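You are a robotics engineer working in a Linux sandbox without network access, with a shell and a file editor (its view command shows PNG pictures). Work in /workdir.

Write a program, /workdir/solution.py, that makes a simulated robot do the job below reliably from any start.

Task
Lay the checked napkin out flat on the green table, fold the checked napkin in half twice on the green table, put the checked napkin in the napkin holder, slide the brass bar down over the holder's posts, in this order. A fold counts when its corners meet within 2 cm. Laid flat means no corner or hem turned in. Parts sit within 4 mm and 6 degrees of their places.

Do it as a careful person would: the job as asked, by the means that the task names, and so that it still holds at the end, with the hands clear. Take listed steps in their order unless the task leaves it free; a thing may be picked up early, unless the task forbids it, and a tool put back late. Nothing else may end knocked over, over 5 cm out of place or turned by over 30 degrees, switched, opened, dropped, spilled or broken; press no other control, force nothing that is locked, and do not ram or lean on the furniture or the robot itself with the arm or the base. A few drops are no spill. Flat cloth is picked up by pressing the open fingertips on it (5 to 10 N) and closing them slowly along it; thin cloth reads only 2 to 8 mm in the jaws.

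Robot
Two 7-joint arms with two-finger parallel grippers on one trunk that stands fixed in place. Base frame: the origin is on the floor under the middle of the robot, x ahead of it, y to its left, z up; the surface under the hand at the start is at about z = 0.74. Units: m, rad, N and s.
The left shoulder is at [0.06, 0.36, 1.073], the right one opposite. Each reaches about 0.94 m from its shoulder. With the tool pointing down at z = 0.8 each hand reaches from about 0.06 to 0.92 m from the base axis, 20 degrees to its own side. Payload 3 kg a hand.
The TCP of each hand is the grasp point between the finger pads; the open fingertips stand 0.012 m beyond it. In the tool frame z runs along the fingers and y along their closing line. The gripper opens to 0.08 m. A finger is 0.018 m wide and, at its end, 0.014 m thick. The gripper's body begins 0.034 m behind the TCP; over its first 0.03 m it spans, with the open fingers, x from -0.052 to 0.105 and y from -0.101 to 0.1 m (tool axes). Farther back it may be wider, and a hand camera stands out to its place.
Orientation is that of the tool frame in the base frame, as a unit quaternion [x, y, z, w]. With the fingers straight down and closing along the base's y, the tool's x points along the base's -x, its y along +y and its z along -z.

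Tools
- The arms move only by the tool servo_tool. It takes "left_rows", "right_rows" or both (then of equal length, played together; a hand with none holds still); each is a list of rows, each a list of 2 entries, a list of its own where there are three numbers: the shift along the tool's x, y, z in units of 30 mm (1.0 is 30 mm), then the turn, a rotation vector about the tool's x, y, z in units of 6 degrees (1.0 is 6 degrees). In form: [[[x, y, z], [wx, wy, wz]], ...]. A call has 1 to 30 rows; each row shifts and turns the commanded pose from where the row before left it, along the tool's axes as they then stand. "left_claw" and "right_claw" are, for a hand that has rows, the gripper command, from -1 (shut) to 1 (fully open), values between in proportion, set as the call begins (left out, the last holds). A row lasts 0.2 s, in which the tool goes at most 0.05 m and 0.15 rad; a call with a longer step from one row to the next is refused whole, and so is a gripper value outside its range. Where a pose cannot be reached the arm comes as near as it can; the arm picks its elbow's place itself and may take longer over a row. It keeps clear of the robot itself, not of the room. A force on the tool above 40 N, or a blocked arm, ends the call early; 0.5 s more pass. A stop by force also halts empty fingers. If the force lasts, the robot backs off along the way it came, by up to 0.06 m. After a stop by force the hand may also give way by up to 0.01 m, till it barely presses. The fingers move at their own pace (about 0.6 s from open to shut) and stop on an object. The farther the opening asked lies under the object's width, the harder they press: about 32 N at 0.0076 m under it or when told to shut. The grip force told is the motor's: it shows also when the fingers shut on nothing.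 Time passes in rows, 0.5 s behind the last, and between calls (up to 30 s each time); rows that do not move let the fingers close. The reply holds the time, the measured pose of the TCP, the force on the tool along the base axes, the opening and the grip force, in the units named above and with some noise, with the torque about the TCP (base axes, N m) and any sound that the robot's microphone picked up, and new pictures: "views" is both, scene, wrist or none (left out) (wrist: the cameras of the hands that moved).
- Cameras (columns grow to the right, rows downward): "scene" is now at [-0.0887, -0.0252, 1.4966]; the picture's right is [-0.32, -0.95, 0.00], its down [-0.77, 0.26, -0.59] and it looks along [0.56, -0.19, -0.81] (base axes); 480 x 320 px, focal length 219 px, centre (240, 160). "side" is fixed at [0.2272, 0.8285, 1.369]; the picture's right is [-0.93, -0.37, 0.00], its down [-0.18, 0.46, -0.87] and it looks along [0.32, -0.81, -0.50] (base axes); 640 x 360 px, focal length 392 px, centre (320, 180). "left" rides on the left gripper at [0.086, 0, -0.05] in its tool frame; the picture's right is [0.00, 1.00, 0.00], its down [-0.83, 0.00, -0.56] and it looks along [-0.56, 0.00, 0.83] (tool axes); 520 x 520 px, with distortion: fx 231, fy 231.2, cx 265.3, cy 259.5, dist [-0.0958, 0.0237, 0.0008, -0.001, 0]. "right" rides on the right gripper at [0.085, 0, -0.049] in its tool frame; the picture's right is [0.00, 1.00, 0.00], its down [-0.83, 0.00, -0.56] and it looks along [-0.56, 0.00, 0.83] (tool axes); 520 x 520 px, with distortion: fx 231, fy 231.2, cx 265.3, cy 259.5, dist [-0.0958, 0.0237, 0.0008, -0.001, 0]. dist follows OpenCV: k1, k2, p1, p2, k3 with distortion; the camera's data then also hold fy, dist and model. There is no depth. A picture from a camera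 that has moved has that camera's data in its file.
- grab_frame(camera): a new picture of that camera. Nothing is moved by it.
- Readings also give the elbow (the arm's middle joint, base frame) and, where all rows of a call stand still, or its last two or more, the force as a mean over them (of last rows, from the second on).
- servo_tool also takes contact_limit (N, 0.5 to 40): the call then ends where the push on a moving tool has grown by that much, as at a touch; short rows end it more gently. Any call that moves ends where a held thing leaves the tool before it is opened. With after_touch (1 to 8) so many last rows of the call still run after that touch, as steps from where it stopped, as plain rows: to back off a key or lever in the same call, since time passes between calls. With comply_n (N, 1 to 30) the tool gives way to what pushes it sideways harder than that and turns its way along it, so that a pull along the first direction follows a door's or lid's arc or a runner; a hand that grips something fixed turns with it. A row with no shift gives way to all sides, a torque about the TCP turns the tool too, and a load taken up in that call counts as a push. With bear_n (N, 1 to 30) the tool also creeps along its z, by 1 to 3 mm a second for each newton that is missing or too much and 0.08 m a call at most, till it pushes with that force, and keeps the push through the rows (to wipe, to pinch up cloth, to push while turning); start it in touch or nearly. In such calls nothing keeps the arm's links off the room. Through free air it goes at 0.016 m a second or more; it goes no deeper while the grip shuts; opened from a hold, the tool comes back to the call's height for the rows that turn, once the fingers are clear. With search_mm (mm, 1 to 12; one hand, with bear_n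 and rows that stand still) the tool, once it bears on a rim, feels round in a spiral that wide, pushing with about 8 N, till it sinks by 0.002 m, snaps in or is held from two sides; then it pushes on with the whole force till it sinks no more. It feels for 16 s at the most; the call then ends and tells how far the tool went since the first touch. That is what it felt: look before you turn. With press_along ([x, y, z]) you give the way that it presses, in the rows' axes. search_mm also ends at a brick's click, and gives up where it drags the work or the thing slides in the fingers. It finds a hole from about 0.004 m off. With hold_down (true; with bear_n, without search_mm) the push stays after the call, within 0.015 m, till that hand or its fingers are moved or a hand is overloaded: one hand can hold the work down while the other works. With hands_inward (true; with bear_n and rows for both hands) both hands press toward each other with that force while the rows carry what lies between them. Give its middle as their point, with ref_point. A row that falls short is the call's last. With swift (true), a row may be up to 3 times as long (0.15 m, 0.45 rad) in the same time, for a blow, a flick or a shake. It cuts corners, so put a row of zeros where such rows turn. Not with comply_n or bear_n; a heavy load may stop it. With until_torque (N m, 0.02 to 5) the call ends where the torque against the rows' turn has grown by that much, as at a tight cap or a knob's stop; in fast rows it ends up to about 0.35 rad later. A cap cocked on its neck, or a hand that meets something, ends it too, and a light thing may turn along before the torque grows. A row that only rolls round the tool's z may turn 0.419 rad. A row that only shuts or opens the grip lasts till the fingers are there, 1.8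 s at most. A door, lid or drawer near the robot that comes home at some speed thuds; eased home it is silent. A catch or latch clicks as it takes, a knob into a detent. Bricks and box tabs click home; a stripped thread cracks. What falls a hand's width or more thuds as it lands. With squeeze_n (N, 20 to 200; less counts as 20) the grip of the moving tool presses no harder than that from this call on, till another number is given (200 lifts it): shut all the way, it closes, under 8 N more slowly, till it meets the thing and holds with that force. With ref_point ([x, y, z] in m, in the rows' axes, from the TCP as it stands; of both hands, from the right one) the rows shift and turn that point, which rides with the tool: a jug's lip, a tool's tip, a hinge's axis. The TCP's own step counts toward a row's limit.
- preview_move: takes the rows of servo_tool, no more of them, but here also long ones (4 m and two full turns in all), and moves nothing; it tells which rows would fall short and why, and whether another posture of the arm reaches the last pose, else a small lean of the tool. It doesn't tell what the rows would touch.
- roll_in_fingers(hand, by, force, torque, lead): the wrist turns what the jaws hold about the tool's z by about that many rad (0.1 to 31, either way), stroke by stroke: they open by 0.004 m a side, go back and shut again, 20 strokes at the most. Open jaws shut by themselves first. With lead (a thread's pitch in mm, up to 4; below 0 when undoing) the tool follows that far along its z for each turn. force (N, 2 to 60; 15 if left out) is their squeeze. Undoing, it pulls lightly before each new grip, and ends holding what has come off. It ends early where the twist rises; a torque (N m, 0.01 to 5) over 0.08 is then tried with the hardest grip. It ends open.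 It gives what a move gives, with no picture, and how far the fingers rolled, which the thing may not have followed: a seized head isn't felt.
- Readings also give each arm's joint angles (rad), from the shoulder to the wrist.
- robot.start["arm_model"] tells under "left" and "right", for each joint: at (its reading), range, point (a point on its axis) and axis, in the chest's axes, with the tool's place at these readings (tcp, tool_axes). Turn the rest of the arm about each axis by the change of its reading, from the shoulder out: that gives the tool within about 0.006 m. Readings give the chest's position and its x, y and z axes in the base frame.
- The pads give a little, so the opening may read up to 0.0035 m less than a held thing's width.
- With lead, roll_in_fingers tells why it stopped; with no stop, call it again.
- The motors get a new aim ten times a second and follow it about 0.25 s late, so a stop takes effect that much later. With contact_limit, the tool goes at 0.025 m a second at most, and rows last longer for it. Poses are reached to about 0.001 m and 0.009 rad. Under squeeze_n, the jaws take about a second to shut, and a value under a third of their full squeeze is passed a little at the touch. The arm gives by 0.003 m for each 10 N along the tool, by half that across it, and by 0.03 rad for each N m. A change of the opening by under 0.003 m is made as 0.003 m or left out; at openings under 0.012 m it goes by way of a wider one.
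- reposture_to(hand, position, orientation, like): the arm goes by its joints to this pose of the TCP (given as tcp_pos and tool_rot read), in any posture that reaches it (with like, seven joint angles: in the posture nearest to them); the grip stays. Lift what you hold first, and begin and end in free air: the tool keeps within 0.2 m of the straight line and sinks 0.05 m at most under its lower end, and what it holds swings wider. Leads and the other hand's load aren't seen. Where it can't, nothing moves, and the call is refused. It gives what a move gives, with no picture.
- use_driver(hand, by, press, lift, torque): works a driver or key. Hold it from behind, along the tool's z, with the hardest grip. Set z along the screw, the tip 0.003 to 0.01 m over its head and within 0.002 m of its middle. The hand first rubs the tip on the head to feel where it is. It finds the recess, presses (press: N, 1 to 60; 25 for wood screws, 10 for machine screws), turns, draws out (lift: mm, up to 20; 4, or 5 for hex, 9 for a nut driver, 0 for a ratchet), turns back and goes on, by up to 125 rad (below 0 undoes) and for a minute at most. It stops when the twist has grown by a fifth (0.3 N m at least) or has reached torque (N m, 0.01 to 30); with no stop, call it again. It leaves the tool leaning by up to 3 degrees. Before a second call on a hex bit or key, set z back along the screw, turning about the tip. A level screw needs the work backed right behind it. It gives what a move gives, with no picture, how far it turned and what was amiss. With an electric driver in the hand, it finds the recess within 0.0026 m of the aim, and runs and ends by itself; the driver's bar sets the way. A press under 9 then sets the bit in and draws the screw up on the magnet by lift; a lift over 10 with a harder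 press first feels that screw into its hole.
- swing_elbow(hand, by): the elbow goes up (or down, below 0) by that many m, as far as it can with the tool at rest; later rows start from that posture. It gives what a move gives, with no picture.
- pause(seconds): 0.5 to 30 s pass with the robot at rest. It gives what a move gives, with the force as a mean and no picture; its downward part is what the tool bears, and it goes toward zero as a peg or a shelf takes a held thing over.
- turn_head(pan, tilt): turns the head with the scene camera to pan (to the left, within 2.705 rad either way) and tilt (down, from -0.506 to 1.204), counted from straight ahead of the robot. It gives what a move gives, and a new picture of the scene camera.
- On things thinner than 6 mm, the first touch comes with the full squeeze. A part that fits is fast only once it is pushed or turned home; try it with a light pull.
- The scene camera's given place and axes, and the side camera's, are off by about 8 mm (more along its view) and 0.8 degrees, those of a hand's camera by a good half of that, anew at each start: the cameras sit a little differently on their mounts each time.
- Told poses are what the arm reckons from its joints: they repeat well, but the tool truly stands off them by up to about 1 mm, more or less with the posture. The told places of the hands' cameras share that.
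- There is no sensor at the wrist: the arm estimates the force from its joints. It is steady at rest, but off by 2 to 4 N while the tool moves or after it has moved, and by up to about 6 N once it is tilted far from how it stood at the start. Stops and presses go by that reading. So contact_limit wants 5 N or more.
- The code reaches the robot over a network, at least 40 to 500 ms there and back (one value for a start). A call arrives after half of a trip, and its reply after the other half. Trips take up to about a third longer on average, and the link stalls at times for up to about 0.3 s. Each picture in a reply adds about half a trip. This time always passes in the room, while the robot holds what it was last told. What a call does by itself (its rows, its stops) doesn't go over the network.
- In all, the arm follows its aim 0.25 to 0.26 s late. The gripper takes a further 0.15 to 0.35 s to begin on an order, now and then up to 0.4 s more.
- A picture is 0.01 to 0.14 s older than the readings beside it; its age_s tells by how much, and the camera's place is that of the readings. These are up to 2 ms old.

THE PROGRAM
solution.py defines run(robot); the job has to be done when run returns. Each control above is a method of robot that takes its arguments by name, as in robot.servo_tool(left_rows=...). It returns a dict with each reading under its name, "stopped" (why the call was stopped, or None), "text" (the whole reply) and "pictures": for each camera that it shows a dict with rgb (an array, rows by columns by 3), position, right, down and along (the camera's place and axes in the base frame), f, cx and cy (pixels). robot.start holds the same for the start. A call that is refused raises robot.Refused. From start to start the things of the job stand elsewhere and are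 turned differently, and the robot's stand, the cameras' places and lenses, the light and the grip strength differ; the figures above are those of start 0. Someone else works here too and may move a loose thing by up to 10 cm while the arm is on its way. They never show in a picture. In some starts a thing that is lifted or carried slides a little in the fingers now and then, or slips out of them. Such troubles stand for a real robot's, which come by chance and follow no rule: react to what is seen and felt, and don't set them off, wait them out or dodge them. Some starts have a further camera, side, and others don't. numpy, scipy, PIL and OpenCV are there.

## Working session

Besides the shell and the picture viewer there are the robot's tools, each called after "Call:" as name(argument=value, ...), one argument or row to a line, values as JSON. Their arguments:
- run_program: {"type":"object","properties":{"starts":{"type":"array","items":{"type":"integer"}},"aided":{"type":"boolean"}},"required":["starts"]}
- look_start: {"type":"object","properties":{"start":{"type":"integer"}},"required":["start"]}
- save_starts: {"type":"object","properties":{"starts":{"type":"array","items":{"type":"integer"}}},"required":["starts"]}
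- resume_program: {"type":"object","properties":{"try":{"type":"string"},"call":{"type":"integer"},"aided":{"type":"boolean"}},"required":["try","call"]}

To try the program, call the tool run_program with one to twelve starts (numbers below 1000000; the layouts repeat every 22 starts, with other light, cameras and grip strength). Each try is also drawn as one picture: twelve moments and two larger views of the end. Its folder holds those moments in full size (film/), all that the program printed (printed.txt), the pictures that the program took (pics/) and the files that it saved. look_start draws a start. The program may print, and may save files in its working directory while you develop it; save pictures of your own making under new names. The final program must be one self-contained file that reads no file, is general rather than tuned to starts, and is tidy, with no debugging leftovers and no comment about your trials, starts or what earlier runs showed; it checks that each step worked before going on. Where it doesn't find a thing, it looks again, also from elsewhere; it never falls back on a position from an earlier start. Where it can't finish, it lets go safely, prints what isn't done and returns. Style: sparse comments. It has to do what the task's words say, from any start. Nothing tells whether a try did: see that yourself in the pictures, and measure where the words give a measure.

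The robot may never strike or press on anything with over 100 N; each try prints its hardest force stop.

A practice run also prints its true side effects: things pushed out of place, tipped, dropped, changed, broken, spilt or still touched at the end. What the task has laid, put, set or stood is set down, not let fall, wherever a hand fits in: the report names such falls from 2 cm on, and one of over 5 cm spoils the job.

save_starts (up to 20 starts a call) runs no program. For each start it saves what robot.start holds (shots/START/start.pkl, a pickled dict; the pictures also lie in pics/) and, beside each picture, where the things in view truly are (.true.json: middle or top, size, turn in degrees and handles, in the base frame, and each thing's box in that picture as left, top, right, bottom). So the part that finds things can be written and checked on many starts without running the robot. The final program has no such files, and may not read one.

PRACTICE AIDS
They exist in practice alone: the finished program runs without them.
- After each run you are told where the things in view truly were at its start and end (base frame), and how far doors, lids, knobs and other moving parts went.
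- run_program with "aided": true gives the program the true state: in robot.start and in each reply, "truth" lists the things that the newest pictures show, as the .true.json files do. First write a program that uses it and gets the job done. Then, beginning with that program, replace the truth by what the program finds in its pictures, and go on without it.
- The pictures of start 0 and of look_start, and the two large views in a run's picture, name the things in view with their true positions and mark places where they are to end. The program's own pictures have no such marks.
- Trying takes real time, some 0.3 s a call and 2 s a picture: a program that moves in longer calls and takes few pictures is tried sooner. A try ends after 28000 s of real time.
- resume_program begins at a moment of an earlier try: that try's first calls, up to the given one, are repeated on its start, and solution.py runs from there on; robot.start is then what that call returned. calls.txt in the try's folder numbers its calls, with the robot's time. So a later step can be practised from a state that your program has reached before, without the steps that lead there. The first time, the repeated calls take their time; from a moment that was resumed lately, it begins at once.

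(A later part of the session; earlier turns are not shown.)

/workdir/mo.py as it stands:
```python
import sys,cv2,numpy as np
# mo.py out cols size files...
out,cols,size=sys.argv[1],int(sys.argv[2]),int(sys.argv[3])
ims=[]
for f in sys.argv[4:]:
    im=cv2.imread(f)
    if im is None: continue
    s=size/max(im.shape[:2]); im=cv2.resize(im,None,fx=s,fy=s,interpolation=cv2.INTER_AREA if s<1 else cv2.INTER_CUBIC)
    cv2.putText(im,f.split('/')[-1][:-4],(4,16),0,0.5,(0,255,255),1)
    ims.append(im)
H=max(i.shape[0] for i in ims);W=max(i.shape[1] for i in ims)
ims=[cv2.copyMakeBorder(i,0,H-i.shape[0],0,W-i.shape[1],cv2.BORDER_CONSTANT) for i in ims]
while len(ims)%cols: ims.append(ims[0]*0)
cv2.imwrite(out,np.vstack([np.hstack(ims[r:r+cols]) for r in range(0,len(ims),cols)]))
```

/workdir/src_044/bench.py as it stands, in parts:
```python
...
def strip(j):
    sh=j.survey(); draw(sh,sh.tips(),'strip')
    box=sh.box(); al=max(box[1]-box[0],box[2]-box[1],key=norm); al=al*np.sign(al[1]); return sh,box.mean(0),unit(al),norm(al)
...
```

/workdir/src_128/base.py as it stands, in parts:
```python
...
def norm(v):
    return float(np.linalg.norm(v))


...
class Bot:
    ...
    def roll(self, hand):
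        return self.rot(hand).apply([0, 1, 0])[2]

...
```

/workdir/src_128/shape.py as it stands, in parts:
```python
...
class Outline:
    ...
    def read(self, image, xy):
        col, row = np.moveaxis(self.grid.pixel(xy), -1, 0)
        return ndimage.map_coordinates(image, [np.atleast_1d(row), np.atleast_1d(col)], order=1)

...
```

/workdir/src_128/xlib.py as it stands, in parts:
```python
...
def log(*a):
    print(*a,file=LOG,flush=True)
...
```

View /tmp/a.png

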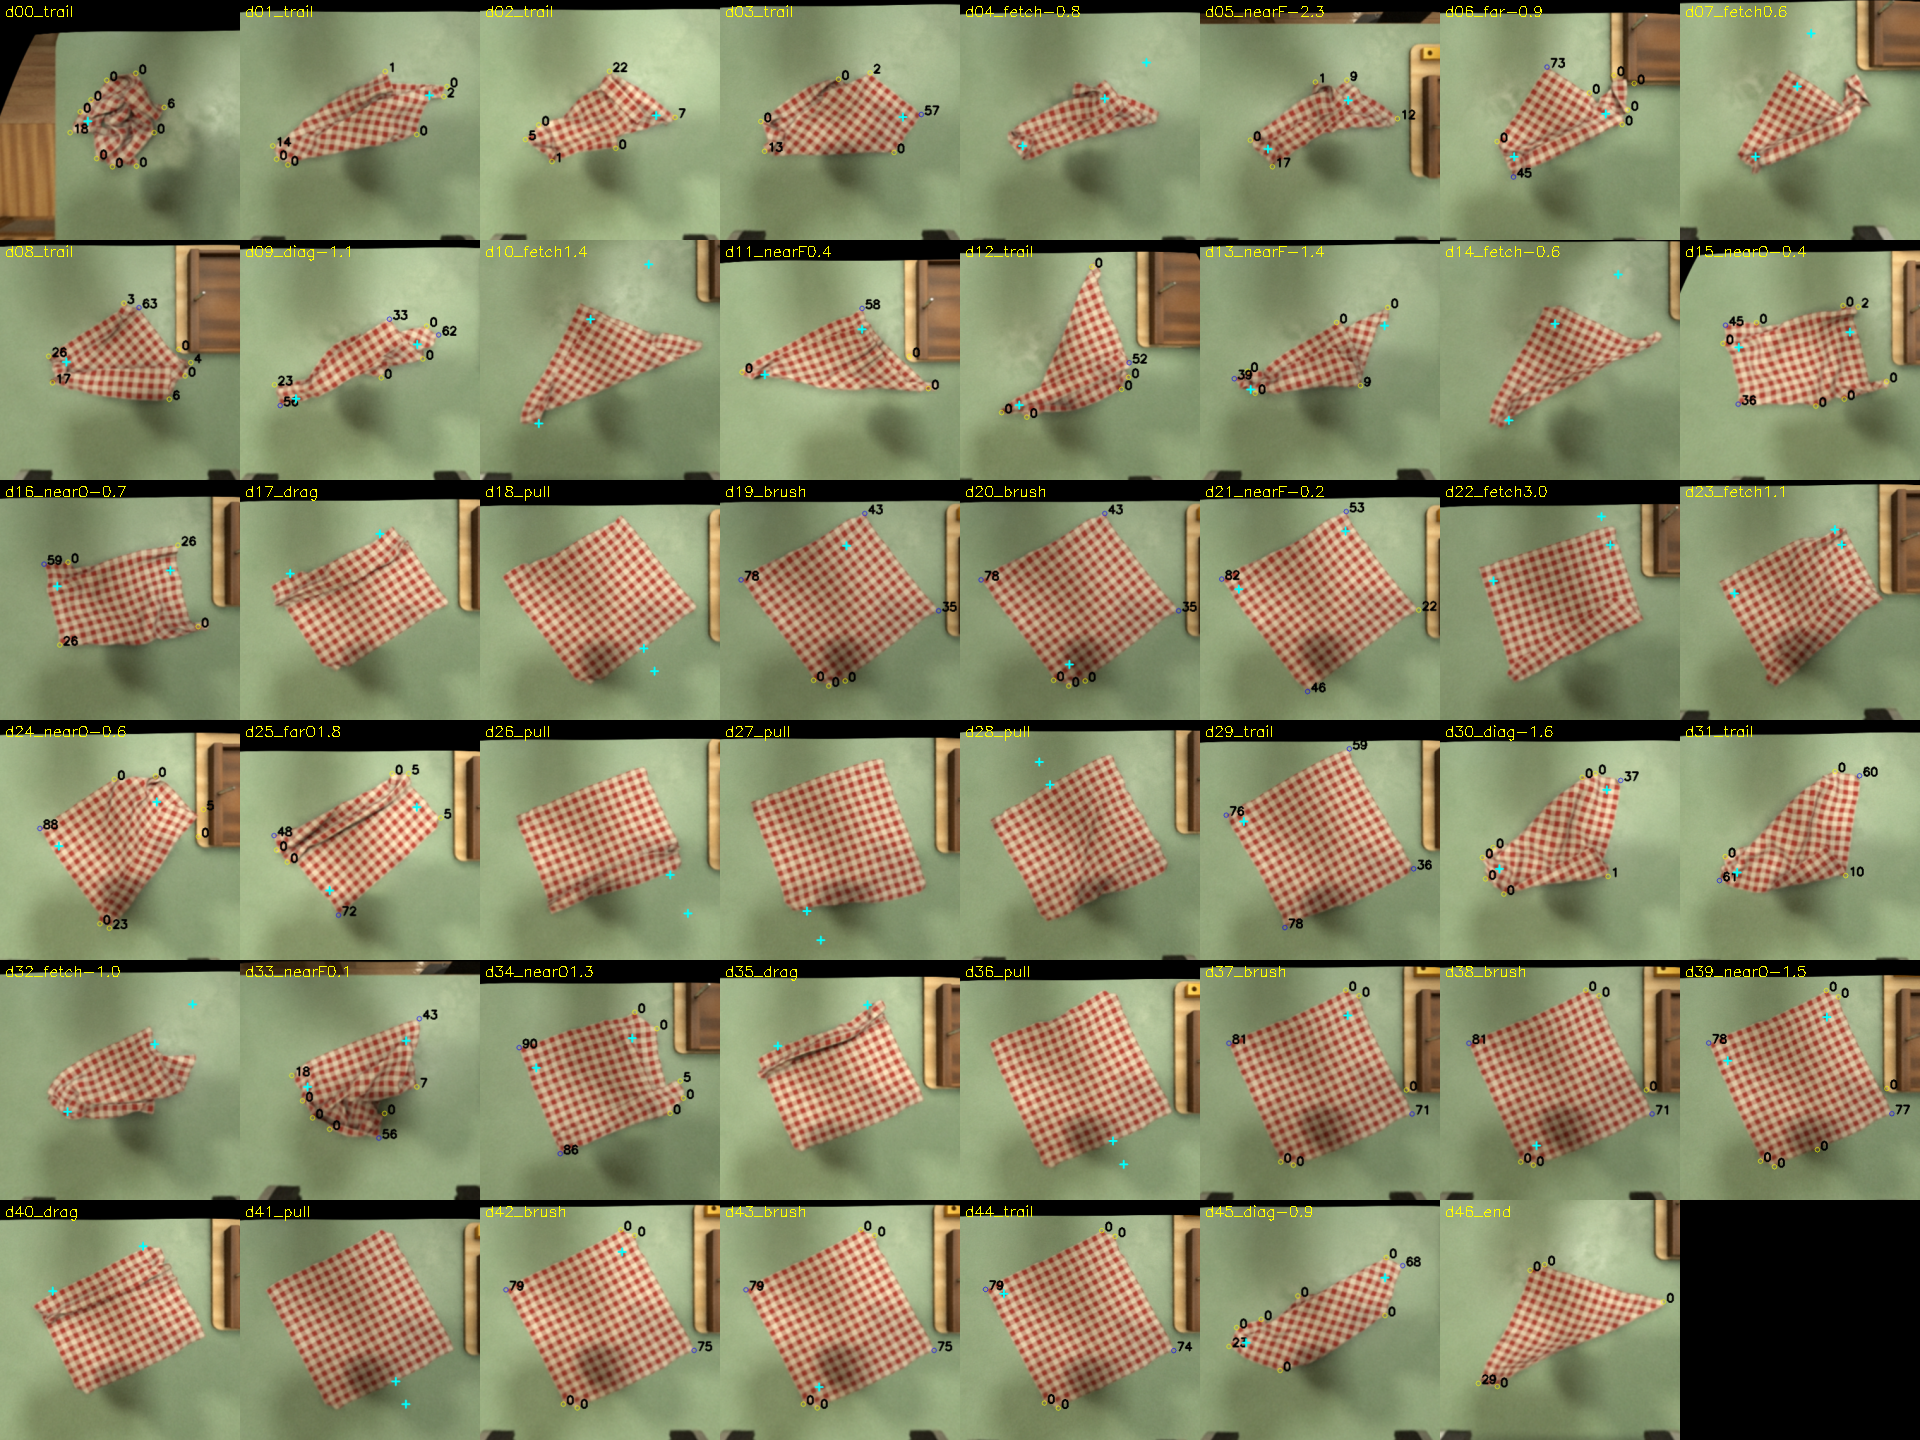

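View /tmp/b.png

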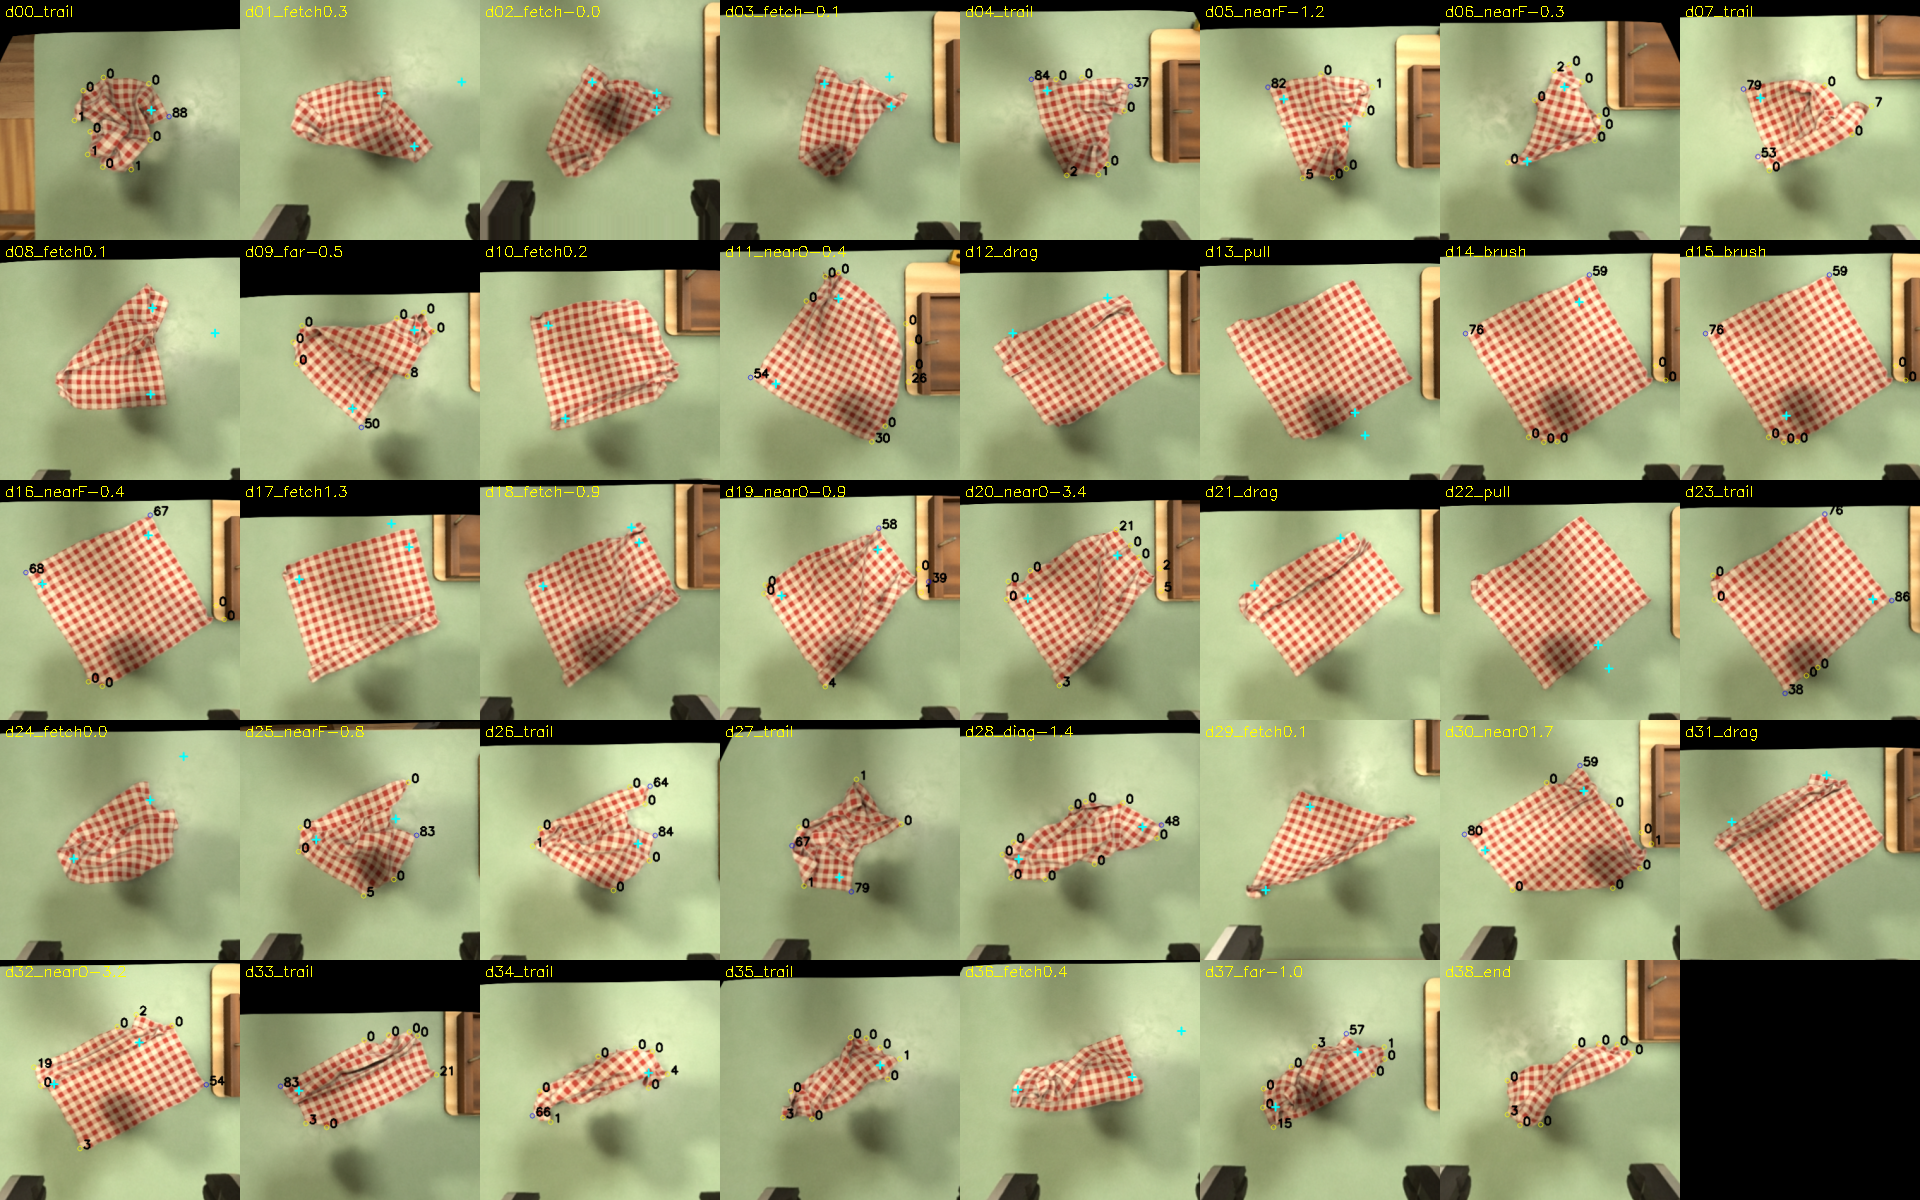

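```bash
cd /workdir && cat > nf.py <<'E'
import sys,glob,re,ast,numpy as np
np.set_printoptions(precision=0,suppress=True,linewidth=200)
for d in sorted(glob.glob('/workdir/runs/'+sys.argv[1]+'*'),key=lambda d:int(d.split('start')[-1])):
    pics=sorted(f.split('/')[-1][:-4] for f in glob.glob(d+'/d*.png'))
    L=open(d+'/log.txt').read().split('\n'); print('==',d[-12:])
    for i,l in enumerate(L):
        m=re.search(r'K call (\d+) real (\d+) (\[\[.*\]\]) ([\d.]+) top ([\d.]+)',l)
        if m and float(m[4])>=.86 and L[i+1].startswith('SURVEY'):
            k=np.array(ast.literal_eval(m[3])); s=np.linalg.norm((k-np.roll(k,-1,0))[:,:2],axis=1)*1000
            nxt=[]
            for x in L[i+2:]:
                if 'K call' in x: break
                for w in ('drag','stroked','smoothed','span','counts','MISS','halfway'):
                    if w in x: nxt.append(w if w!='counts' else x.strip())
            print(m[1],m[4],L[i+1].split()[-1],'sides',s,'z',k[:,2]*1000-740,'top %.0f'%(float(m[5])*1000-740),L[i+2][L[i+2].rfind('['):].replace('True','1').replace('False','0').replace(', ','') if L[i+2].startswith('flat?') else '',' '.join(dict.fromkeys(nxt)))
E
python3 nf.py 128
```

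```text
== s/128_start0
152 0.96 1.004 sides [322. 318. 313. 307.] z [ 1.  6.  1. 20.] top 20 [1110] stroked
164 0.97 1.013 sides [323. 322. 310. 308.] z [ 1.  5.  1. 20.] top 20 [1110] smoothed
177 0.97 1.016 sides [323. 322. 325. 324.] z [ 1.  5.  1. 15.] top 15 [1111] counts [28.252 28.332 28.327 28.197] halfway
389 0.89 0.931 sides [233. 314. 296. 329.] z [4. 1. 6. 1.] top 21 [1111] stroked
400 0.94 0.989 sides [257. 310. 314. 329.] z [3. 1. 3. 1.] top 19 [1111] span
431 0.92 0.959 sides [235. 316. 326. 329.] z [2. 1. 2. 1.] top 17 [1111] stroked
442 0.96 1.012 sides [257. 310. 320. 330.] z [1. 1. 2. 1.] top 18 [1111] 
== s/128_start1
121 0.92 0.959 sides [332. 332. 282. 326.] z [4. 4. 1. 1.] top 20 [1111] stroked
132 0.99 1.031 sides [326. 332. 332. 326.] z [3. 4. 1. 1.] top 6 [1111] counts [28.282 28.241 28.374 28.273] halfway
366 0.88 0.932 sides [334. 322. 252. 314.] z [ 6.  1. 12.  1.] top 29 [1111] stroked
376 0.94 0.981 sides [331. 324. 265. 311.] z [ 6.  1. 16.  1.] top 26 [1111] span
456 0.88 0.936 sides [307. 328. 274. 314.] z [11.  5.  1. 10.] top 22 [1111] MISS
474 0.88 0.933 sides [296. 325. 260. 300.] z [14.  5.  1. 16.] top 24 [1110] 
523 0.92 0.963 sides [328. 305. 312. 318.] z [13.  6.  1. 18.] top 31 [1111] stroked
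532 0.97 1.018 sides [327. 324. 305. 316.] z [13.  5.  1. 17.] top 17 [1110] smoothed
545 0.97 1.020 sides [327. 324. 319. 321.] z [13.  5.  1. 14.] top 14 [1111] counts [28.234 28.096 28.383 28.427] halfway
== /128_start12
326 0.89 0.935 sides [331. 317. 238. 318.] z [1. 1. 1. 5.] top 17 [1101] stroked
339 0.91 0.962 sides [327. 316. 254. 319.] z [1. 1. 1. 3.] top 16 [1101] smoothed
367 0.91 0.958 sides [331. 327. 255. 324.] z [1. 1. 2. 1.] top 17 [1111] span
465 0.9 0.951 sides [220. 321. 322. 316.] z [ 1. 21.  1. 11.] top 27 [1101] stroked
487 0.94 0.989 sides [267. 320. 321. 314.] z [ 1. 21.  1. 11.] top 21 [1111] 
598 0.96 1.003 sides [324. 324. 317. 304.] z [3. 1. 1. 1.] top 13 [0111] stroked
607 0.97 1.011 sides [306. 312. 315. 308.] z [4. 1. 1. 1.] top 13 [0101] smoothed
632 0.96 1.000 sides [309. 309. 314. 307.] z [3. 1. 1. 1.] top 12 [0101] span
660 0.98 1.025 sides [311. 310. 319. 311.] z [6. 1. 1. 1.] top 10 [0101] stroked
670 0.98 1.021 sides [305. 312. 318. 309.] z [6. 1. 1. 1.] top 12 [0101] smoothed
695 0.97 1.013 sides [307. 308. 314. 309.] z [6. 1. 1. 1.] top 12 [0101] 
== /128_start13
139 0.94 0.977 sides [292. 328. 325. 320.] z [1. 1. 7. 1.] top 17 [1111] span
190 0.99 1.039 sides [323. 320. 331. 334.] z [ 4. 14.  1.  1.] top 14 [1111] counts [27.486 28.259 28.34  28.297] stroked
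200 0.99 1.042 sides [321. 322. 328. 334.] z [ 3. 13.  1.  1.] top 14 [1111] counts [27.554 28.208 28.409 28.414] halfway
== /128_start14
244 0.87 0.904 sides [298. 309. 324. 224.] z [10.  1.  1.  3.] top 16 [1101] stroked
253 0.92 0.966 sides [299. 302. 316. 252.] z [10.  1.  1.  1.] top 17 [1101] smoothed
275 0.92 0.966 sides [306. 310. 316. 249.] z [10.  1.  1.  2.] top 17 [1101] span
== /128_start15
172 0.86 0.907 sides [327. 232. 260. 284.] z [1. 1. 6. 1.] top 24 [1011] smoothed
185 0.86 0.897 sides [327. 232. 256. 280.] z [1. 1. 6. 1.] top 18  span
218 0.87 0.909 sides [334. 240. 289. 289.] z [1. 1. 9. 1.] top 17 [1111] stroked
229 0.88 0.919 sides [331. 239. 292. 287.] z [1. 1. 9. 1.] top 17 [1111] MISS
247 0.87 0.910 sides [324. 239. 292. 278.] z [1. 1. 9. 1.] top 17 [1111] span
279 0.97 1.010 sides [336. 321. 301. 298.] z [1. 1. 1. 1.] top 13 [1011] stroked
289 0.97 1.015 sides [333. 322. 323. 300.] z [1. 1. 1. 1.] top 15 [1111] counts [27.876 28.334 28.271 28.366] halfway span
372 0.99 1.029 sides [331. 324. 322. 330.] z [ 1.  4.  3. 18.] top 18 [1111] counts [28.119 28.12  28.129 28.398] halfway
== /128_start16
364 0.87 0.914 sides [293. 320. 296. 255.] z [ 1. 21.  5.  6.] top 24 [1110] stroked
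377 0.92 0.966 sides [312. 324. 296. 271.] z [ 1. 21.  7.  7.] top 21 [1110] smoothed
390 0.92 0.968 sides [311. 323. 294. 276.] z [ 1. 22.  7.  6.] top 22 [1110] span
452 0.93 0.968 sides [332. 286. 305. 307.] z [ 7.  1.  1. 24.] top 24 [1111] 
600 0.88 0.928 sides [255. 321. 296. 310.] z [10.  3. 11.  1.] top 23 [1101] smoothed
625 0.88 0.921 sides [253. 320. 303. 314.] z [10.  2. 11.  1.] top 24 [1101] span
== /128_start17
382 0.9 0.943 sides [315. 324. 324. 260.] z [1. 1. 1. 1.] top 17 [1111] span
435 0.87 0.908 sides [329. 335. 331. 243.] z [1. 3. 5. 1.] top 29 [1111] stroked
445 0.91 0.949 sides [331. 336. 331. 250.] z [1. 2. 6. 1.] top 27 [1111] MISS
457 0.86 0.899 sides [328. 317. 316. 247.] z [1. 2. 3. 1.] top 25  MISS
471 0.86 0.902 sides [326. 315. 332. 255.] z [1. 4. 5. 1.] top 27 [1111] MISS
563 0.91 0.952 sides [316. 332. 334. 304.] z [1. 8. 6. 1.] top 17 [1111] stroked
573 0.96 1.004 sides [324. 329. 334. 315.] z [1. 9. 7. 1.] top 11 [1111] counts [28.289 28.145 28.131 28.102] halfway
== /128_start18
275 0.95 0.996 sides [332. 318. 328. 324.] z [6. 1. 1. 1.] top 17 [1111] counts [28.001 28.133 28.207 28.571] halfway
== /128_start19
529 0.99 1.031 sides [324. 326. 312. 316.] z [ 1. 14.  2. 13.] top 14 [1101] stroked
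541 0.99 1.028 sides [321. 324. 315. 312.] z [ 1. 14.  1. 13.] top 14 [1101] smoothed
555 0.99 1.029 sides [323. 324. 323. 321.] z [ 1. 14.  1. 19.] top 19 [1111] counts [28.302 28.32  28.231 28.066] halfway
== /128_start20
210 0.98 1.027 sides [325. 325. 331. 336.] z [3. 1. 1. 1.] top 11 [1111] counts [28.423 28.174 28.113 28.201] halfway
== /128_start21
107 0.86 0.908 sides [311. 320. 227. 309.] z [1. 1. 1. 6.] top 21 [1101] stroked
117 0.93 0.979 sides [315. 319. 280. 316.] z [1. 1. 1. 1.] top 20 [1111] span
141 0.89 0.925 sides [263. 325. 255. 318.] z [ 7. 12.  9. 16.] top 16 [1111] span
171 0.88 0.919 sides [329. 331. 252. 321.] z [ 3.  1.  1. 14.] top 20 [1111] stroked
186 0.98 1.027 sides [328. 333. 313. 325.] z [ 5.  1.  1. 14.] top 16 [1111] counts [28.128 28.303 28.434 28.296] halfway
337 0.95 0.983 sides [328. 326. 331. 322.] z [4. 2. 1. 1.] top 17 [1111] counts [28.181 28.189 27.831 28.017] halfway
618 0.92 0.975 sides [325. 322. 309. 305.] z [ 3. 13.  1. 10.] top 25 [1101] stroked
629 0.98 1.021 sides [323. 323. 327. 325.] z [ 4. 10.  1.  3.] top 15 [1111] counts [28.197 27.997 28.126 28.034] halfway
```

```bash
cd /workdir && cat src/vis.py; cat src/x2.py src/x4.py
```

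```text
class View:
    """A picture with its camera's place; 'blind' marks the pixels that the own gripper hides."""

    def __init__(self, pic, tcp=None, rot=None, gap=0.08):
        self.rgb = np.array(pic["rgb"], np.float32)
        self.told = np.array(pic["position"], float), Rot.from_matrix(np.array([pic["right"], pic["down"], pic["along"]], float).T)
        self.adjust(np.zeros(6))
        self.K = np.array([[pic["f"], 0, pic["cx"]], [0, pic.get("fy", pic["f"]), pic["cy"]], [0, 0, 1.0]])
        self.dist = np.array(pic.get("dist", np.zeros(5)), float)
        self.blind = np.zeros(self.rgb.shape[:2], np.uint8)
        if tcp is not None:
            g = gap / 2
            parts = [[(x, s * y, z) for x in (-0.016, 0.016) for y, z in shape] for s in (-1, 1) for shape in (
                [(g - 0.008, 0.018), (g + 0.02, 0.018), (g - 0.008, -0.02), (g + 0.028, -0.02)],
                [(g - 0.002, -0.01), (g + 0.026, -0.005), (g + 0.005, -0.05), (g + 0.05, -0.05)])]
            for part in parts:
                uv = self.project(tcp + rot.apply(part))[0]
                cv2.fillConvexPoly(self.blind, cv2.convexHull(uv.round().astype(np.int32)), 1)
            self.blind[int(self.project(tcp + rot.apply([0.02, 0, -0.025]))[0][1]):] = 1
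        smooth = cv2.blur(self.rgb, (5, 5))
        green = is_green(smooth) & (self.blind == 0)
        self.table = np.median(smooth[green], axis=0) if green.sum() > 500 else np.array([120.0, 145.0, 112.0])

    def tints(self, rgb):
        """How much redder, bluer and brighter than the table these colours are."""
        (red, blue), (red0, blue0) = hues(rgb), hues(self.table)
        return red - red0, blue - blue0, rgb[..., 1] / self.table[1]

    def adjust(self, mount):
        """Puts the camera off its told place by a shift and a turn in its own axes."""
        (p, rot), self.adjusted = self.told, mount.any()
        self.p, self.R = p + rot.apply(mount[:3]), (rot * Rot.from_rotvec(mount[3:])).as_matrix()
        return self

    def project(self, points):
        c = (np.asarray(points) - self.p) @ self.R
        z = np.maximum(c[..., 2], 1e-4)
        x, y = c[..., 0] / z, c[..., 1] / z
        r2 = np.minimum(x * x + y * y, 4.0)
        k1, k2, p1, p2, k3 = self.dist
        k = 1 + r2 * (k1 + r2 * (k2 + r2 * k3))
        u = x * k + 2 * p1 * x * y + p2 * (r2 + 2 * x * x)
        v = y * k + 2 * p2 * x * y + p1 * (r2 + 2 * y * y)
        uv = np.stack([self.K[0, 0] * u + self.K[0, 2], self.K[1, 1] * v + self.K[1, 2]], -1)
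        return np.clip(uv, -2000, 2000), (c[..., 2] > 0.005) & (r2 < 4.0)

    def sample(self, points):
        uv, ahead = self.project(points)
        uv = uv.astype(np.float32)
        rgb = cv2.remap(self.rgb, uv, None, cv2.INTER_LINEAR)
        blind = cv2.remap(self.blind, uv, None, cv2.INTER_NEAREST, borderMode=cv2.BORDER_CONSTANT, borderValue=1)
        return rgb, ahead & (blind == 0)


class Grid:
    """A level raster; rows run along x and columns along y."""

    def __init__(self, centre, size, res):
        self.res = res
        self.shape = tuple(int(s / res) for s in np.broadcast_to(size, 2))
        self.origin = np.array(centre[:2], float) - res * (np.array(self.shape) - 1) / 2
        self.xy = self.origin + res * np.stack(np.indices(self.shape), -1)

    def at(self, z):
        return np.dstack([self.xy, np.full(self.shape, z)])

    def world(self, col_row):
        return self.origin + self.res * np.asarray(col_row, float)[..., ::-1]

    def pixel(self, xy):
        return ((np.asarray(xy)[..., :2] - self.origin) / self.res)[..., ::-1]


def disc(radius):
    return cv2.getStructuringElement(cv2.MORPH_ELLIPSE, (2 * int(radius) + 1,) * 2)


def grow(mask, radius):
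    return cv2.dilate(mask.astype(np.uint8), disc(radius)) > 0


def shrink(mask, radius):
    return cv2.erode(mask.astype(np.uint8), disc(radius)) > 0


def hues(rgb):
    rgb = np.asarray(rgb, np.float32) + 3
    return np.log(rgb[..., 0] / rgb[..., 1]), np.log(rgb[..., 2] / rgb[..., 1])


def is_green(rgb):
    red, blue = hues(rgb)
    return (red < -0.06) & (blue < -0.02) & (rgb[..., 1] > 30)


def cloth_mask(view, grid, z):
    """The napkin's silhouette on a level raster, and the cells of the raster that the view covers.
    Over wood, only what lies between its red checks counts."""
    rgb, seen = view.sample(grid.at(z))
    red, blue, _ = view.tints(cv2.GaussianBlur(rgb, (0, 0), 0.0008 / grid.res))
    checks = seen & (red > 0.65) & (blue > 0.1 - 0.2 * red) & (rgb[..., 0] > 30)
    checks = grow(shrink(checks, 0.002 / grid.res + 0.5), 0.002 / grid.res + 0.5)
    wood = (cv2.blur(blue, (5, 5)) < -0.12 - 0.1 * red) | (z > TABLE + 0.01)
    near = grow(checks, 0.03 / grid.res)
    body = shrink(grow(checks, 0.02 / grid.res), 0.02 / grid.res)
    mask = seen & near & ((red > 0.14) | (body & (rgb[..., 0] > 245))) & (body | ~wood)
    mask = shrink(grow(shrink(mask, 1), 4), 3)
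    labels, n = ndimage.label(mask)
    if not (checks & mask).any():
        return np.zeros_like(mask), seen
    best = np.argmax(np.bincount(labels[checks & mask]))
    return ndimage.binary_fill_holes(labels == best), seen
import os
def variant():
    q=open('/workdir/queue.txt').read().strip().split('\n')
    for i,l in enumerate(q):
        try: os.close(os.open('/workdir/locks/%d'%i,os.O_CREAT|os.O_EXCL))
        except FileExistsError: continue
        log('=== VARIANT',l); return l
    return q[-1]
NS=[0]
def snap(b,tag,h='left'):
    v=b.view(h); cv2.imwrite('s%02d_%s.png'%(NS[0],tag),v.rgb.astype(np.uint8)[100:460,80:440,::-1]); NS[0]+=1
def run(robot):
    j=Job(robot); j.holder=(np.array([.441,-.019,RIM]),90); j.bar=(np.array([.277,-.019,.764]),90); j.front=.2; j.near=np.array([.293,-.351])
    j.bot.mount['right']=np.array([.004,.001,-.003,-.002,.004,-.009]); j.napkin=np.array([.5,-.364])
    exec(variant(),globals(),dict(j=j,b=j.bot))
def teller(b,o,u,z=TABLE):
    def at(tag,pic=None):
        snap(b,tag,pic or 'left'); n=thing(b,'checked napkin'); f=lambda p:(np.c_[[u,left_of(u),[0,0]],UP]@(p-xyz(o,z))*1000).round().astype(int).tolist()
        if not n: return
        k=np.array(n['own_corners']); log('   AT',tag,*[f(k[i]) for i in (1,0,3,2)],'tips',f(b.tips('left')),'g',b.gap('left'),'top',n['top_z'],'max %.0f'%max(1000*norm((p-q)[:2]) for p in k for q in k))
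    return at
def stow(j,facing=30):
    at=teller(j.bot,j.in_holder(0,0),X,FLOOR); DEV['at']=at; j.stow(facing); at('end')
def sh(j,d,turn=0,step=.009,force=10,across=0,bear=False,opening=.08,hand='right'):
    b=j.bot; s=j.survey(); gaps(b,'S',False); m=s.box().mean(0)
    j.facing=getattr(j,'facing',30); j.facing+=wrap(heading(s.sides()[1])-j.facing,90)
    yaw=either_way(hand,m,j.facing+90+across+turn/2)-turn/2
    log('   AT shove',d,turn,step,force,across,bear,'facing %.0f'%j.facing)
    if j.touch({hand:(m,tool(yaw))},opening,force):
        b.move({hand:(b.pos(hand)+xyz(d,0),tool(yaw+1.06*turn))},step=step,turn=8 if step>.02 else 4,**({'bear_n':force} if bear else {})); st(b,'AT stroked'); b.shift([hand],.05*UP,step=.025)
    j.napkin=m+d; j.facing+=turn
def end(j): s=j.survey(); gaps(j.bot,'S',False); draw(s,[],'end'); snap(j.bot,'end','right')

def br(j,sense=-1,way=((-0.11, 0.165, 0), (-0.095, 0.142, 0), (-0.065, 0.122, 5),(-0.02, 0.082, 15), (0.03, 0.038, 25), (0.06, 0.012, 30)),up=((0, 0.02, 70), (0.01, 0.06, 45), (0.04, 0.125, 15), (0.08, 0.23, 0)),step=.015,hang=0,op=.016,out=((.012,.002),(.03,.016),(.04,.06))):
    b=j.bot; at=teller(b,j.in_holder(0,0),X,FLOOR); p=b.pos('left')
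    if up: b.move({"left":[(p + xyz(-s * Y, z), tool(0, -lean * Y)) for s, z, lean in up]}, step=0.015, turn=5)
    ahead=sense*X; poses=[]
    for x,z,lean in ((way[0][0],.23,hang),*way):
        rot=tool(-90,-lean*ahead); poses.append((tip_at(j.in_holder(sense*x,0),FLOOR+z,rot),rot))
    b.move({'left':poses[:1]},step=.025); at('hang')
    j.lay({'left':poses[1:3]},step); at('land')
    j.lay({'left':poses[3:]},step); at('laid')
    b.jaws(["left"], op); b.shift(["left"], *[xyz(s*ahead,z) for s,z in out], step=0.008); at('free'); j.look(j.in_holder(-.02,.06),.2,0,'left'); snap(b,'top')
COMB=((-.17,.138,0),(-.08,.135,0),(-.05,.11,8),(-.01,.075,18),(.035,.035,27),(.06,.014,30))
LOW=((-.3,.165,0),(-.27,.135,0),(-.22,.09,10),(-.17,.06,20),(-.0,.055,25),(.035,.035,27),(.06,.014,30))
LEAN=((-.17,.134,25),(-.07,.125,25),(-.04,.10,25),(-.0,.07,25),(.04,.035,27),(.06,.014,30))
def pl(j,span=(-.004,.047),force=10,every=.012,inset=.022,anchor=1,pics=True,tilt=0):
    b=j.bot; j.napkin=np.array([.626,-.297]); shape=j.survey()
    left, right = j.corners(shape)[:2]; across = unit(right - left); along = left_of(across)
    edge = [shape.inside(p, along, 0) for p in (left + inset * across, right - 0.016 * across)]
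    grips = j.double_grip([p + np.mean(span) * along for p in edge], slide=np.ptp(span) / 2 * along)
    at=teller(b,edge[0],along)
    if pics: DEV['each']=lambda b,g: at('g%.0f'%(1000*g))
    ok=j.pinch(grips, np.arange(np.ptp(span), 0.012, -every), force, along*anchor, 0.0008); st(b,'AT'); at('up')
    b.shift(HANDS,.04*UP+.03*xyz(along,0),step=.015); at('high'); j.e=edge,along,shape

def sp(j,*bodies,**dev):
    b=j.bot; DEV.update(dev); j.napkin=j.track(.2,.15)
    DEV['at']=lambda tag: tag!='hang' and snap(b,tag)
    for body in bodies:
        shape=j.survey(); tips=shape.tips(); j.is_flat(shape,tips)
        [log(p['odds'],p['body'],bool(p['grips'])) for p in j.pairs(shape,tips,False)]; draw(shape,tips,'s')
        pair=next(p for p in j.pairs(shape,tips,False) if p['body']==body and j.reachable(p['grips']))
        draw(shape,tips,'b%d'%body,[g[0] for g in pair['grips'].values()]); j.spread(pair,True,body)
        j.draw_out(j.survey(),-j.trailing); shape=j.survey()
        if not j.is_flat(shape,shape.tips()) and j.is_unfolded(shape): j.draw_out(shape,j.trailing)
    shape=j.survey(); tips=shape.tips(); j.is_flat(shape,tips); draw(shape,tips,'end')

CONF=[(.003,.049,20,17),(.003,.049,20,0),(-.004,.055,20,0),(-.004,.055,20,17),(.016,.055,12,0),(.016,.055,12,17),(-.003,.04,10,0),(-.003,.075,20,0)]
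def _bench(j):
    b=j.bot; k=int(abs(b.s['t'])*10)%8; place=np.array([.68,-.38])
    def cs(o,u,v):
        n=thing(b,'checked napkin')
        if not n: return None
        K=np.array(n['own_corners']); return (np.c_[[u,v,[0,0]],UP]@(K-xyz(o,TABLE)).T*1000).T
    shape=j.survey()
    if not j.is_folded(shape,SIDE): return False
    crease=heading(shape.sides()[1]); j.shove('right',shape,crease,place,wrap(35-crease-45,180)+45); j.trailing=-W
    bad=0; end=0
    while time.time()-T0<DEV['real'] and bad<2:
        end^=1; shape=j.survey(); c=j.corners(shape)
        if shape.share<.4: break
        left,right=(c[0],c[1]) if end else (c[3],c[2]); across=unit(right-left); along=left_of(across)*(1 if end else -1)
        edge=shape.inside(left+.022*across,along,0); K=cs(edge,along,-across)
        if K is None: break
        idx=np.argsort(np.linalg.norm(K-[0,22,0],axis=1))[:2]
        if np.linalg.norm(K[idx]-[0,22,0],axis=1).max()>16: bad+=1; log('SPOILT',end,K[idx].round().tolist()); continue
        bad=0; k=(k+3)%8; cover,span,force,lean=CONF[k]; xy=edge+(cover+span/2)*along
        rot=tool(comfortable('right',xy,heading(across)),lean*across)
        if not j.reachable({'right':(xy,rot)}): log('UNREACH',k,end); continue
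        g={'right':(xy,rot)}; ok=j.pinch(g,np.arange(span,.012,-.012),force,along); gap=b.gap('right')
        if ok:
            b.shift(g,.012*UP); v=b.view('right'); K2=cs(edge,along,-across); keep(b,v,'up%d'%k); log('EDGE',edge,along,across)
            cv2.imwrite('u%d_%02d.png'%(k,NKEEP[0]),v.rgb.astype(np.uint8)[180:420,145:385,::-1])
            log('TRIAL',k,end,'gap %.1f'%(1000*gap),K[idx].round().astype(int).tolist(),K2 is not None and K2[idx].round().astype(int).tolist(),'inner %.0f'%(1000*(cover+span)))
            b.move(j.over({'right':(edge+(cover+span-.012)*along,rot)},.025,.008),step=.012)
            b.shift(g,*np.outer((.3,.7,1,1),xyz(-along,0))*.03,**claws(g,.064)); b.shift(g,.05*UP,step=.02)
        else: log('TRIAL',k,end,'miss')
        j.smooth({'right':(edge+.085*along,tool(comfortable('right',xy,heading(across))))},-along)
    j.released=[]; return False
Job.fold_strip=_bench
```

```bash
cd /workdir && grep -h "FOUND\|MOUNT\|LAYOUT" runs/128_start21/log.txt | head -6; grep -h "K call" runs/128_start21/log.txt | sed -n 4,10p; grep -h "K call" runs/128_start13/log.txt | sed -n 6,9p;  grep -h "K call" runs/128_start15/log.txt | sed -n 9,15p; grep -n "grab" runs/128_start21/calls.txt | sed -n 10,22p | cut -c1-80; cat q.sh; python3 mo.py /tmp/a.png 5 380 runs/128_start21/d0[4-8]*.png runs/128_start15/d1[0-4]*.png runs/128_start0/d2[0-4]*.png
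```

```text
FOUND napkin holder (array([ 0.437, -0.02 ,  0.776]), 89.93856788747027) [-4.8  0.1 -7.8 -0.1]
MOUNT [-0.001  0.003  0.003 -0.005  0.005  0.   ]
FOUND napkin holder (array([ 0.442, -0.019,  0.774]), 90.12880601098702) [-0.1  0.7 -9.9  0.1]
FOUND brass bar (array([ 0.278, -0.019,  0.764]), 90.16064624924006) [0.5 0.7 7.1 0.2]
LAYOUT 0.19753047065324247 [ 0.293 -0.345]
FOUND napkin holder (array([ 0.442, -0.019,  0.774]), 90.10710468276966) [ 0.1  0.7 -9.5  0.1]
     K call 74 real 329 [[0.677, -0.524, 0.741], [0.845, -0.415, 0.741], [0.689, -0.198, 0.741], [0.505, -0.287, 0.741]] 0.63 top 0.778
     K call 93 real 416 [[0.561, -0.588, 0.741], [0.773, -0.498, 0.741], [0.642, -0.208, 0.741], [0.449, -0.312, 0.751]] 0.74 top 0.772
     K call 107 real 453 [[0.462, -0.641, 0.741], [0.722, -0.471, 0.741], [0.533, -0.213, 0.741], [0.354, -0.352, 0.746]] 0.86 top 0.761
     K call 117 real 474 [[0.51, -0.627, 0.741], [0.77, -0.449, 0.741], [0.585, -0.189, 0.741], [0.357, -0.351, 0.741]] 0.93 top 0.76
     K call 141 real 568 [[0.693, -0.524, 0.747], [0.458, -0.643, 0.752], [0.301, -0.358, 0.749], [0.532, -0.25, 0.756]] 0.89 top 0.756
     K call 159 real 635 [[0.728, -0.519, 0.741], [0.513, -0.632, 0.741], [0.355, -0.337, 0.741], [0.578, -0.237, 0.755]] 0.75 top 0.767
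     K call 171 real 660 [[0.807, -0.461, 0.743], [0.497, -0.571, 0.741], [0.407, -0.252, 0.741], [0.649, -0.182, 0.754]] 0.88 top 0.76
     K call 114 real 525 [[0.571, -0.595, 0.741], [0.782, -0.47, 0.741], [0.628, -0.182, 0.747], [0.406, -0.326, 0.741]] 0.77 top 0.773
     K call 129 real 566 [[0.468, -0.643, 0.741], [0.702, -0.57, 0.741], [0.619, -0.254, 0.747], [0.312, -0.369, 0.741]] 0.85 top 0.769
     K call 139 real 585 [[0.474, -0.634, 0.741], [0.753, -0.548, 0.741], [0.669, -0.231, 0.747], [0.361, -0.335, 0.741]] 0.94 top 0.757
     K call 158 real 669 [[0.824, -0.49, 0.742], [0.63, -0.575, 0.766], [0.471, -0.298, 0.741], [0.668, -0.201, 0.741]] 0.83 top 0.766
     K call 162 real 685 [[0.322, -0.343, 0.741], [0.645, -0.266, 0.741], [0.693, -0.494, 0.746], [0.476, -0.601, 0.741]] 0.82 top 0.763
     K call 172 real 701 [[0.376, -0.315, 0.741], [0.695, -0.243, 0.741], [0.745, -0.47, 0.746], [0.504, -0.568, 0.741]] 0.86 top 0.764
     K call 185 real 724 [[0.376, -0.315, 0.741], [0.695, -0.243, 0.741], [0.745, -0.47, 0.746], [0.506, -0.563, 0.741]] 0.86 top 0.758
     K call 206 real 799 [[0.418, -0.317, 0.741], [0.659, -0.238, 0.741], [0.725, -0.464, 0.749], [0.562, -0.587, 0.741]] 0.65 top 0.77
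     K call 218 real 825 [[0.32, -0.363, 0.741], [0.632, -0.245, 0.741], [0.71, -0.472, 0.749], [0.459, -0.616, 0.741]] 0.87 top 0.757
     K call 229 real 843 [[0.374, -0.333, 0.741], [0.685, -0.221, 0.741], [0.761, -0.448, 0.749], [0.505, -0.588, 0.741]] 0.88 top 0.757
     K call 247 real 882 [[0.383, -0.338, 0.741], [0.685, -0.221, 0.741], [0.761, -0.448, 0.749], [0.505, -0.588, 0.741]] 0.87 top 0.757
22:22 44.5 s grab_frame
37:37 75.2 s grab_frame
55:55 101.9 s grab_frame
76:76 147.5 s grab_frame
97:97 189.4 s grab_frame
111:111 216.2 s grab_frame
113:113 218.0 s grab_frame
123:123 230.8 s grab_frame
149:149 281.4 s grab_frame
169:169 318.4 s grab_frame
183:183 340.2 s grab_frame
198:198 359.9 s grab_frame
213:213 391.1 s grab_frame
# q.sh 'variant' ...
rm -rf /workdir/locks; mkdir /workdir/locks; printf '%s\n' "$@" > /workdir/queue.txt
```

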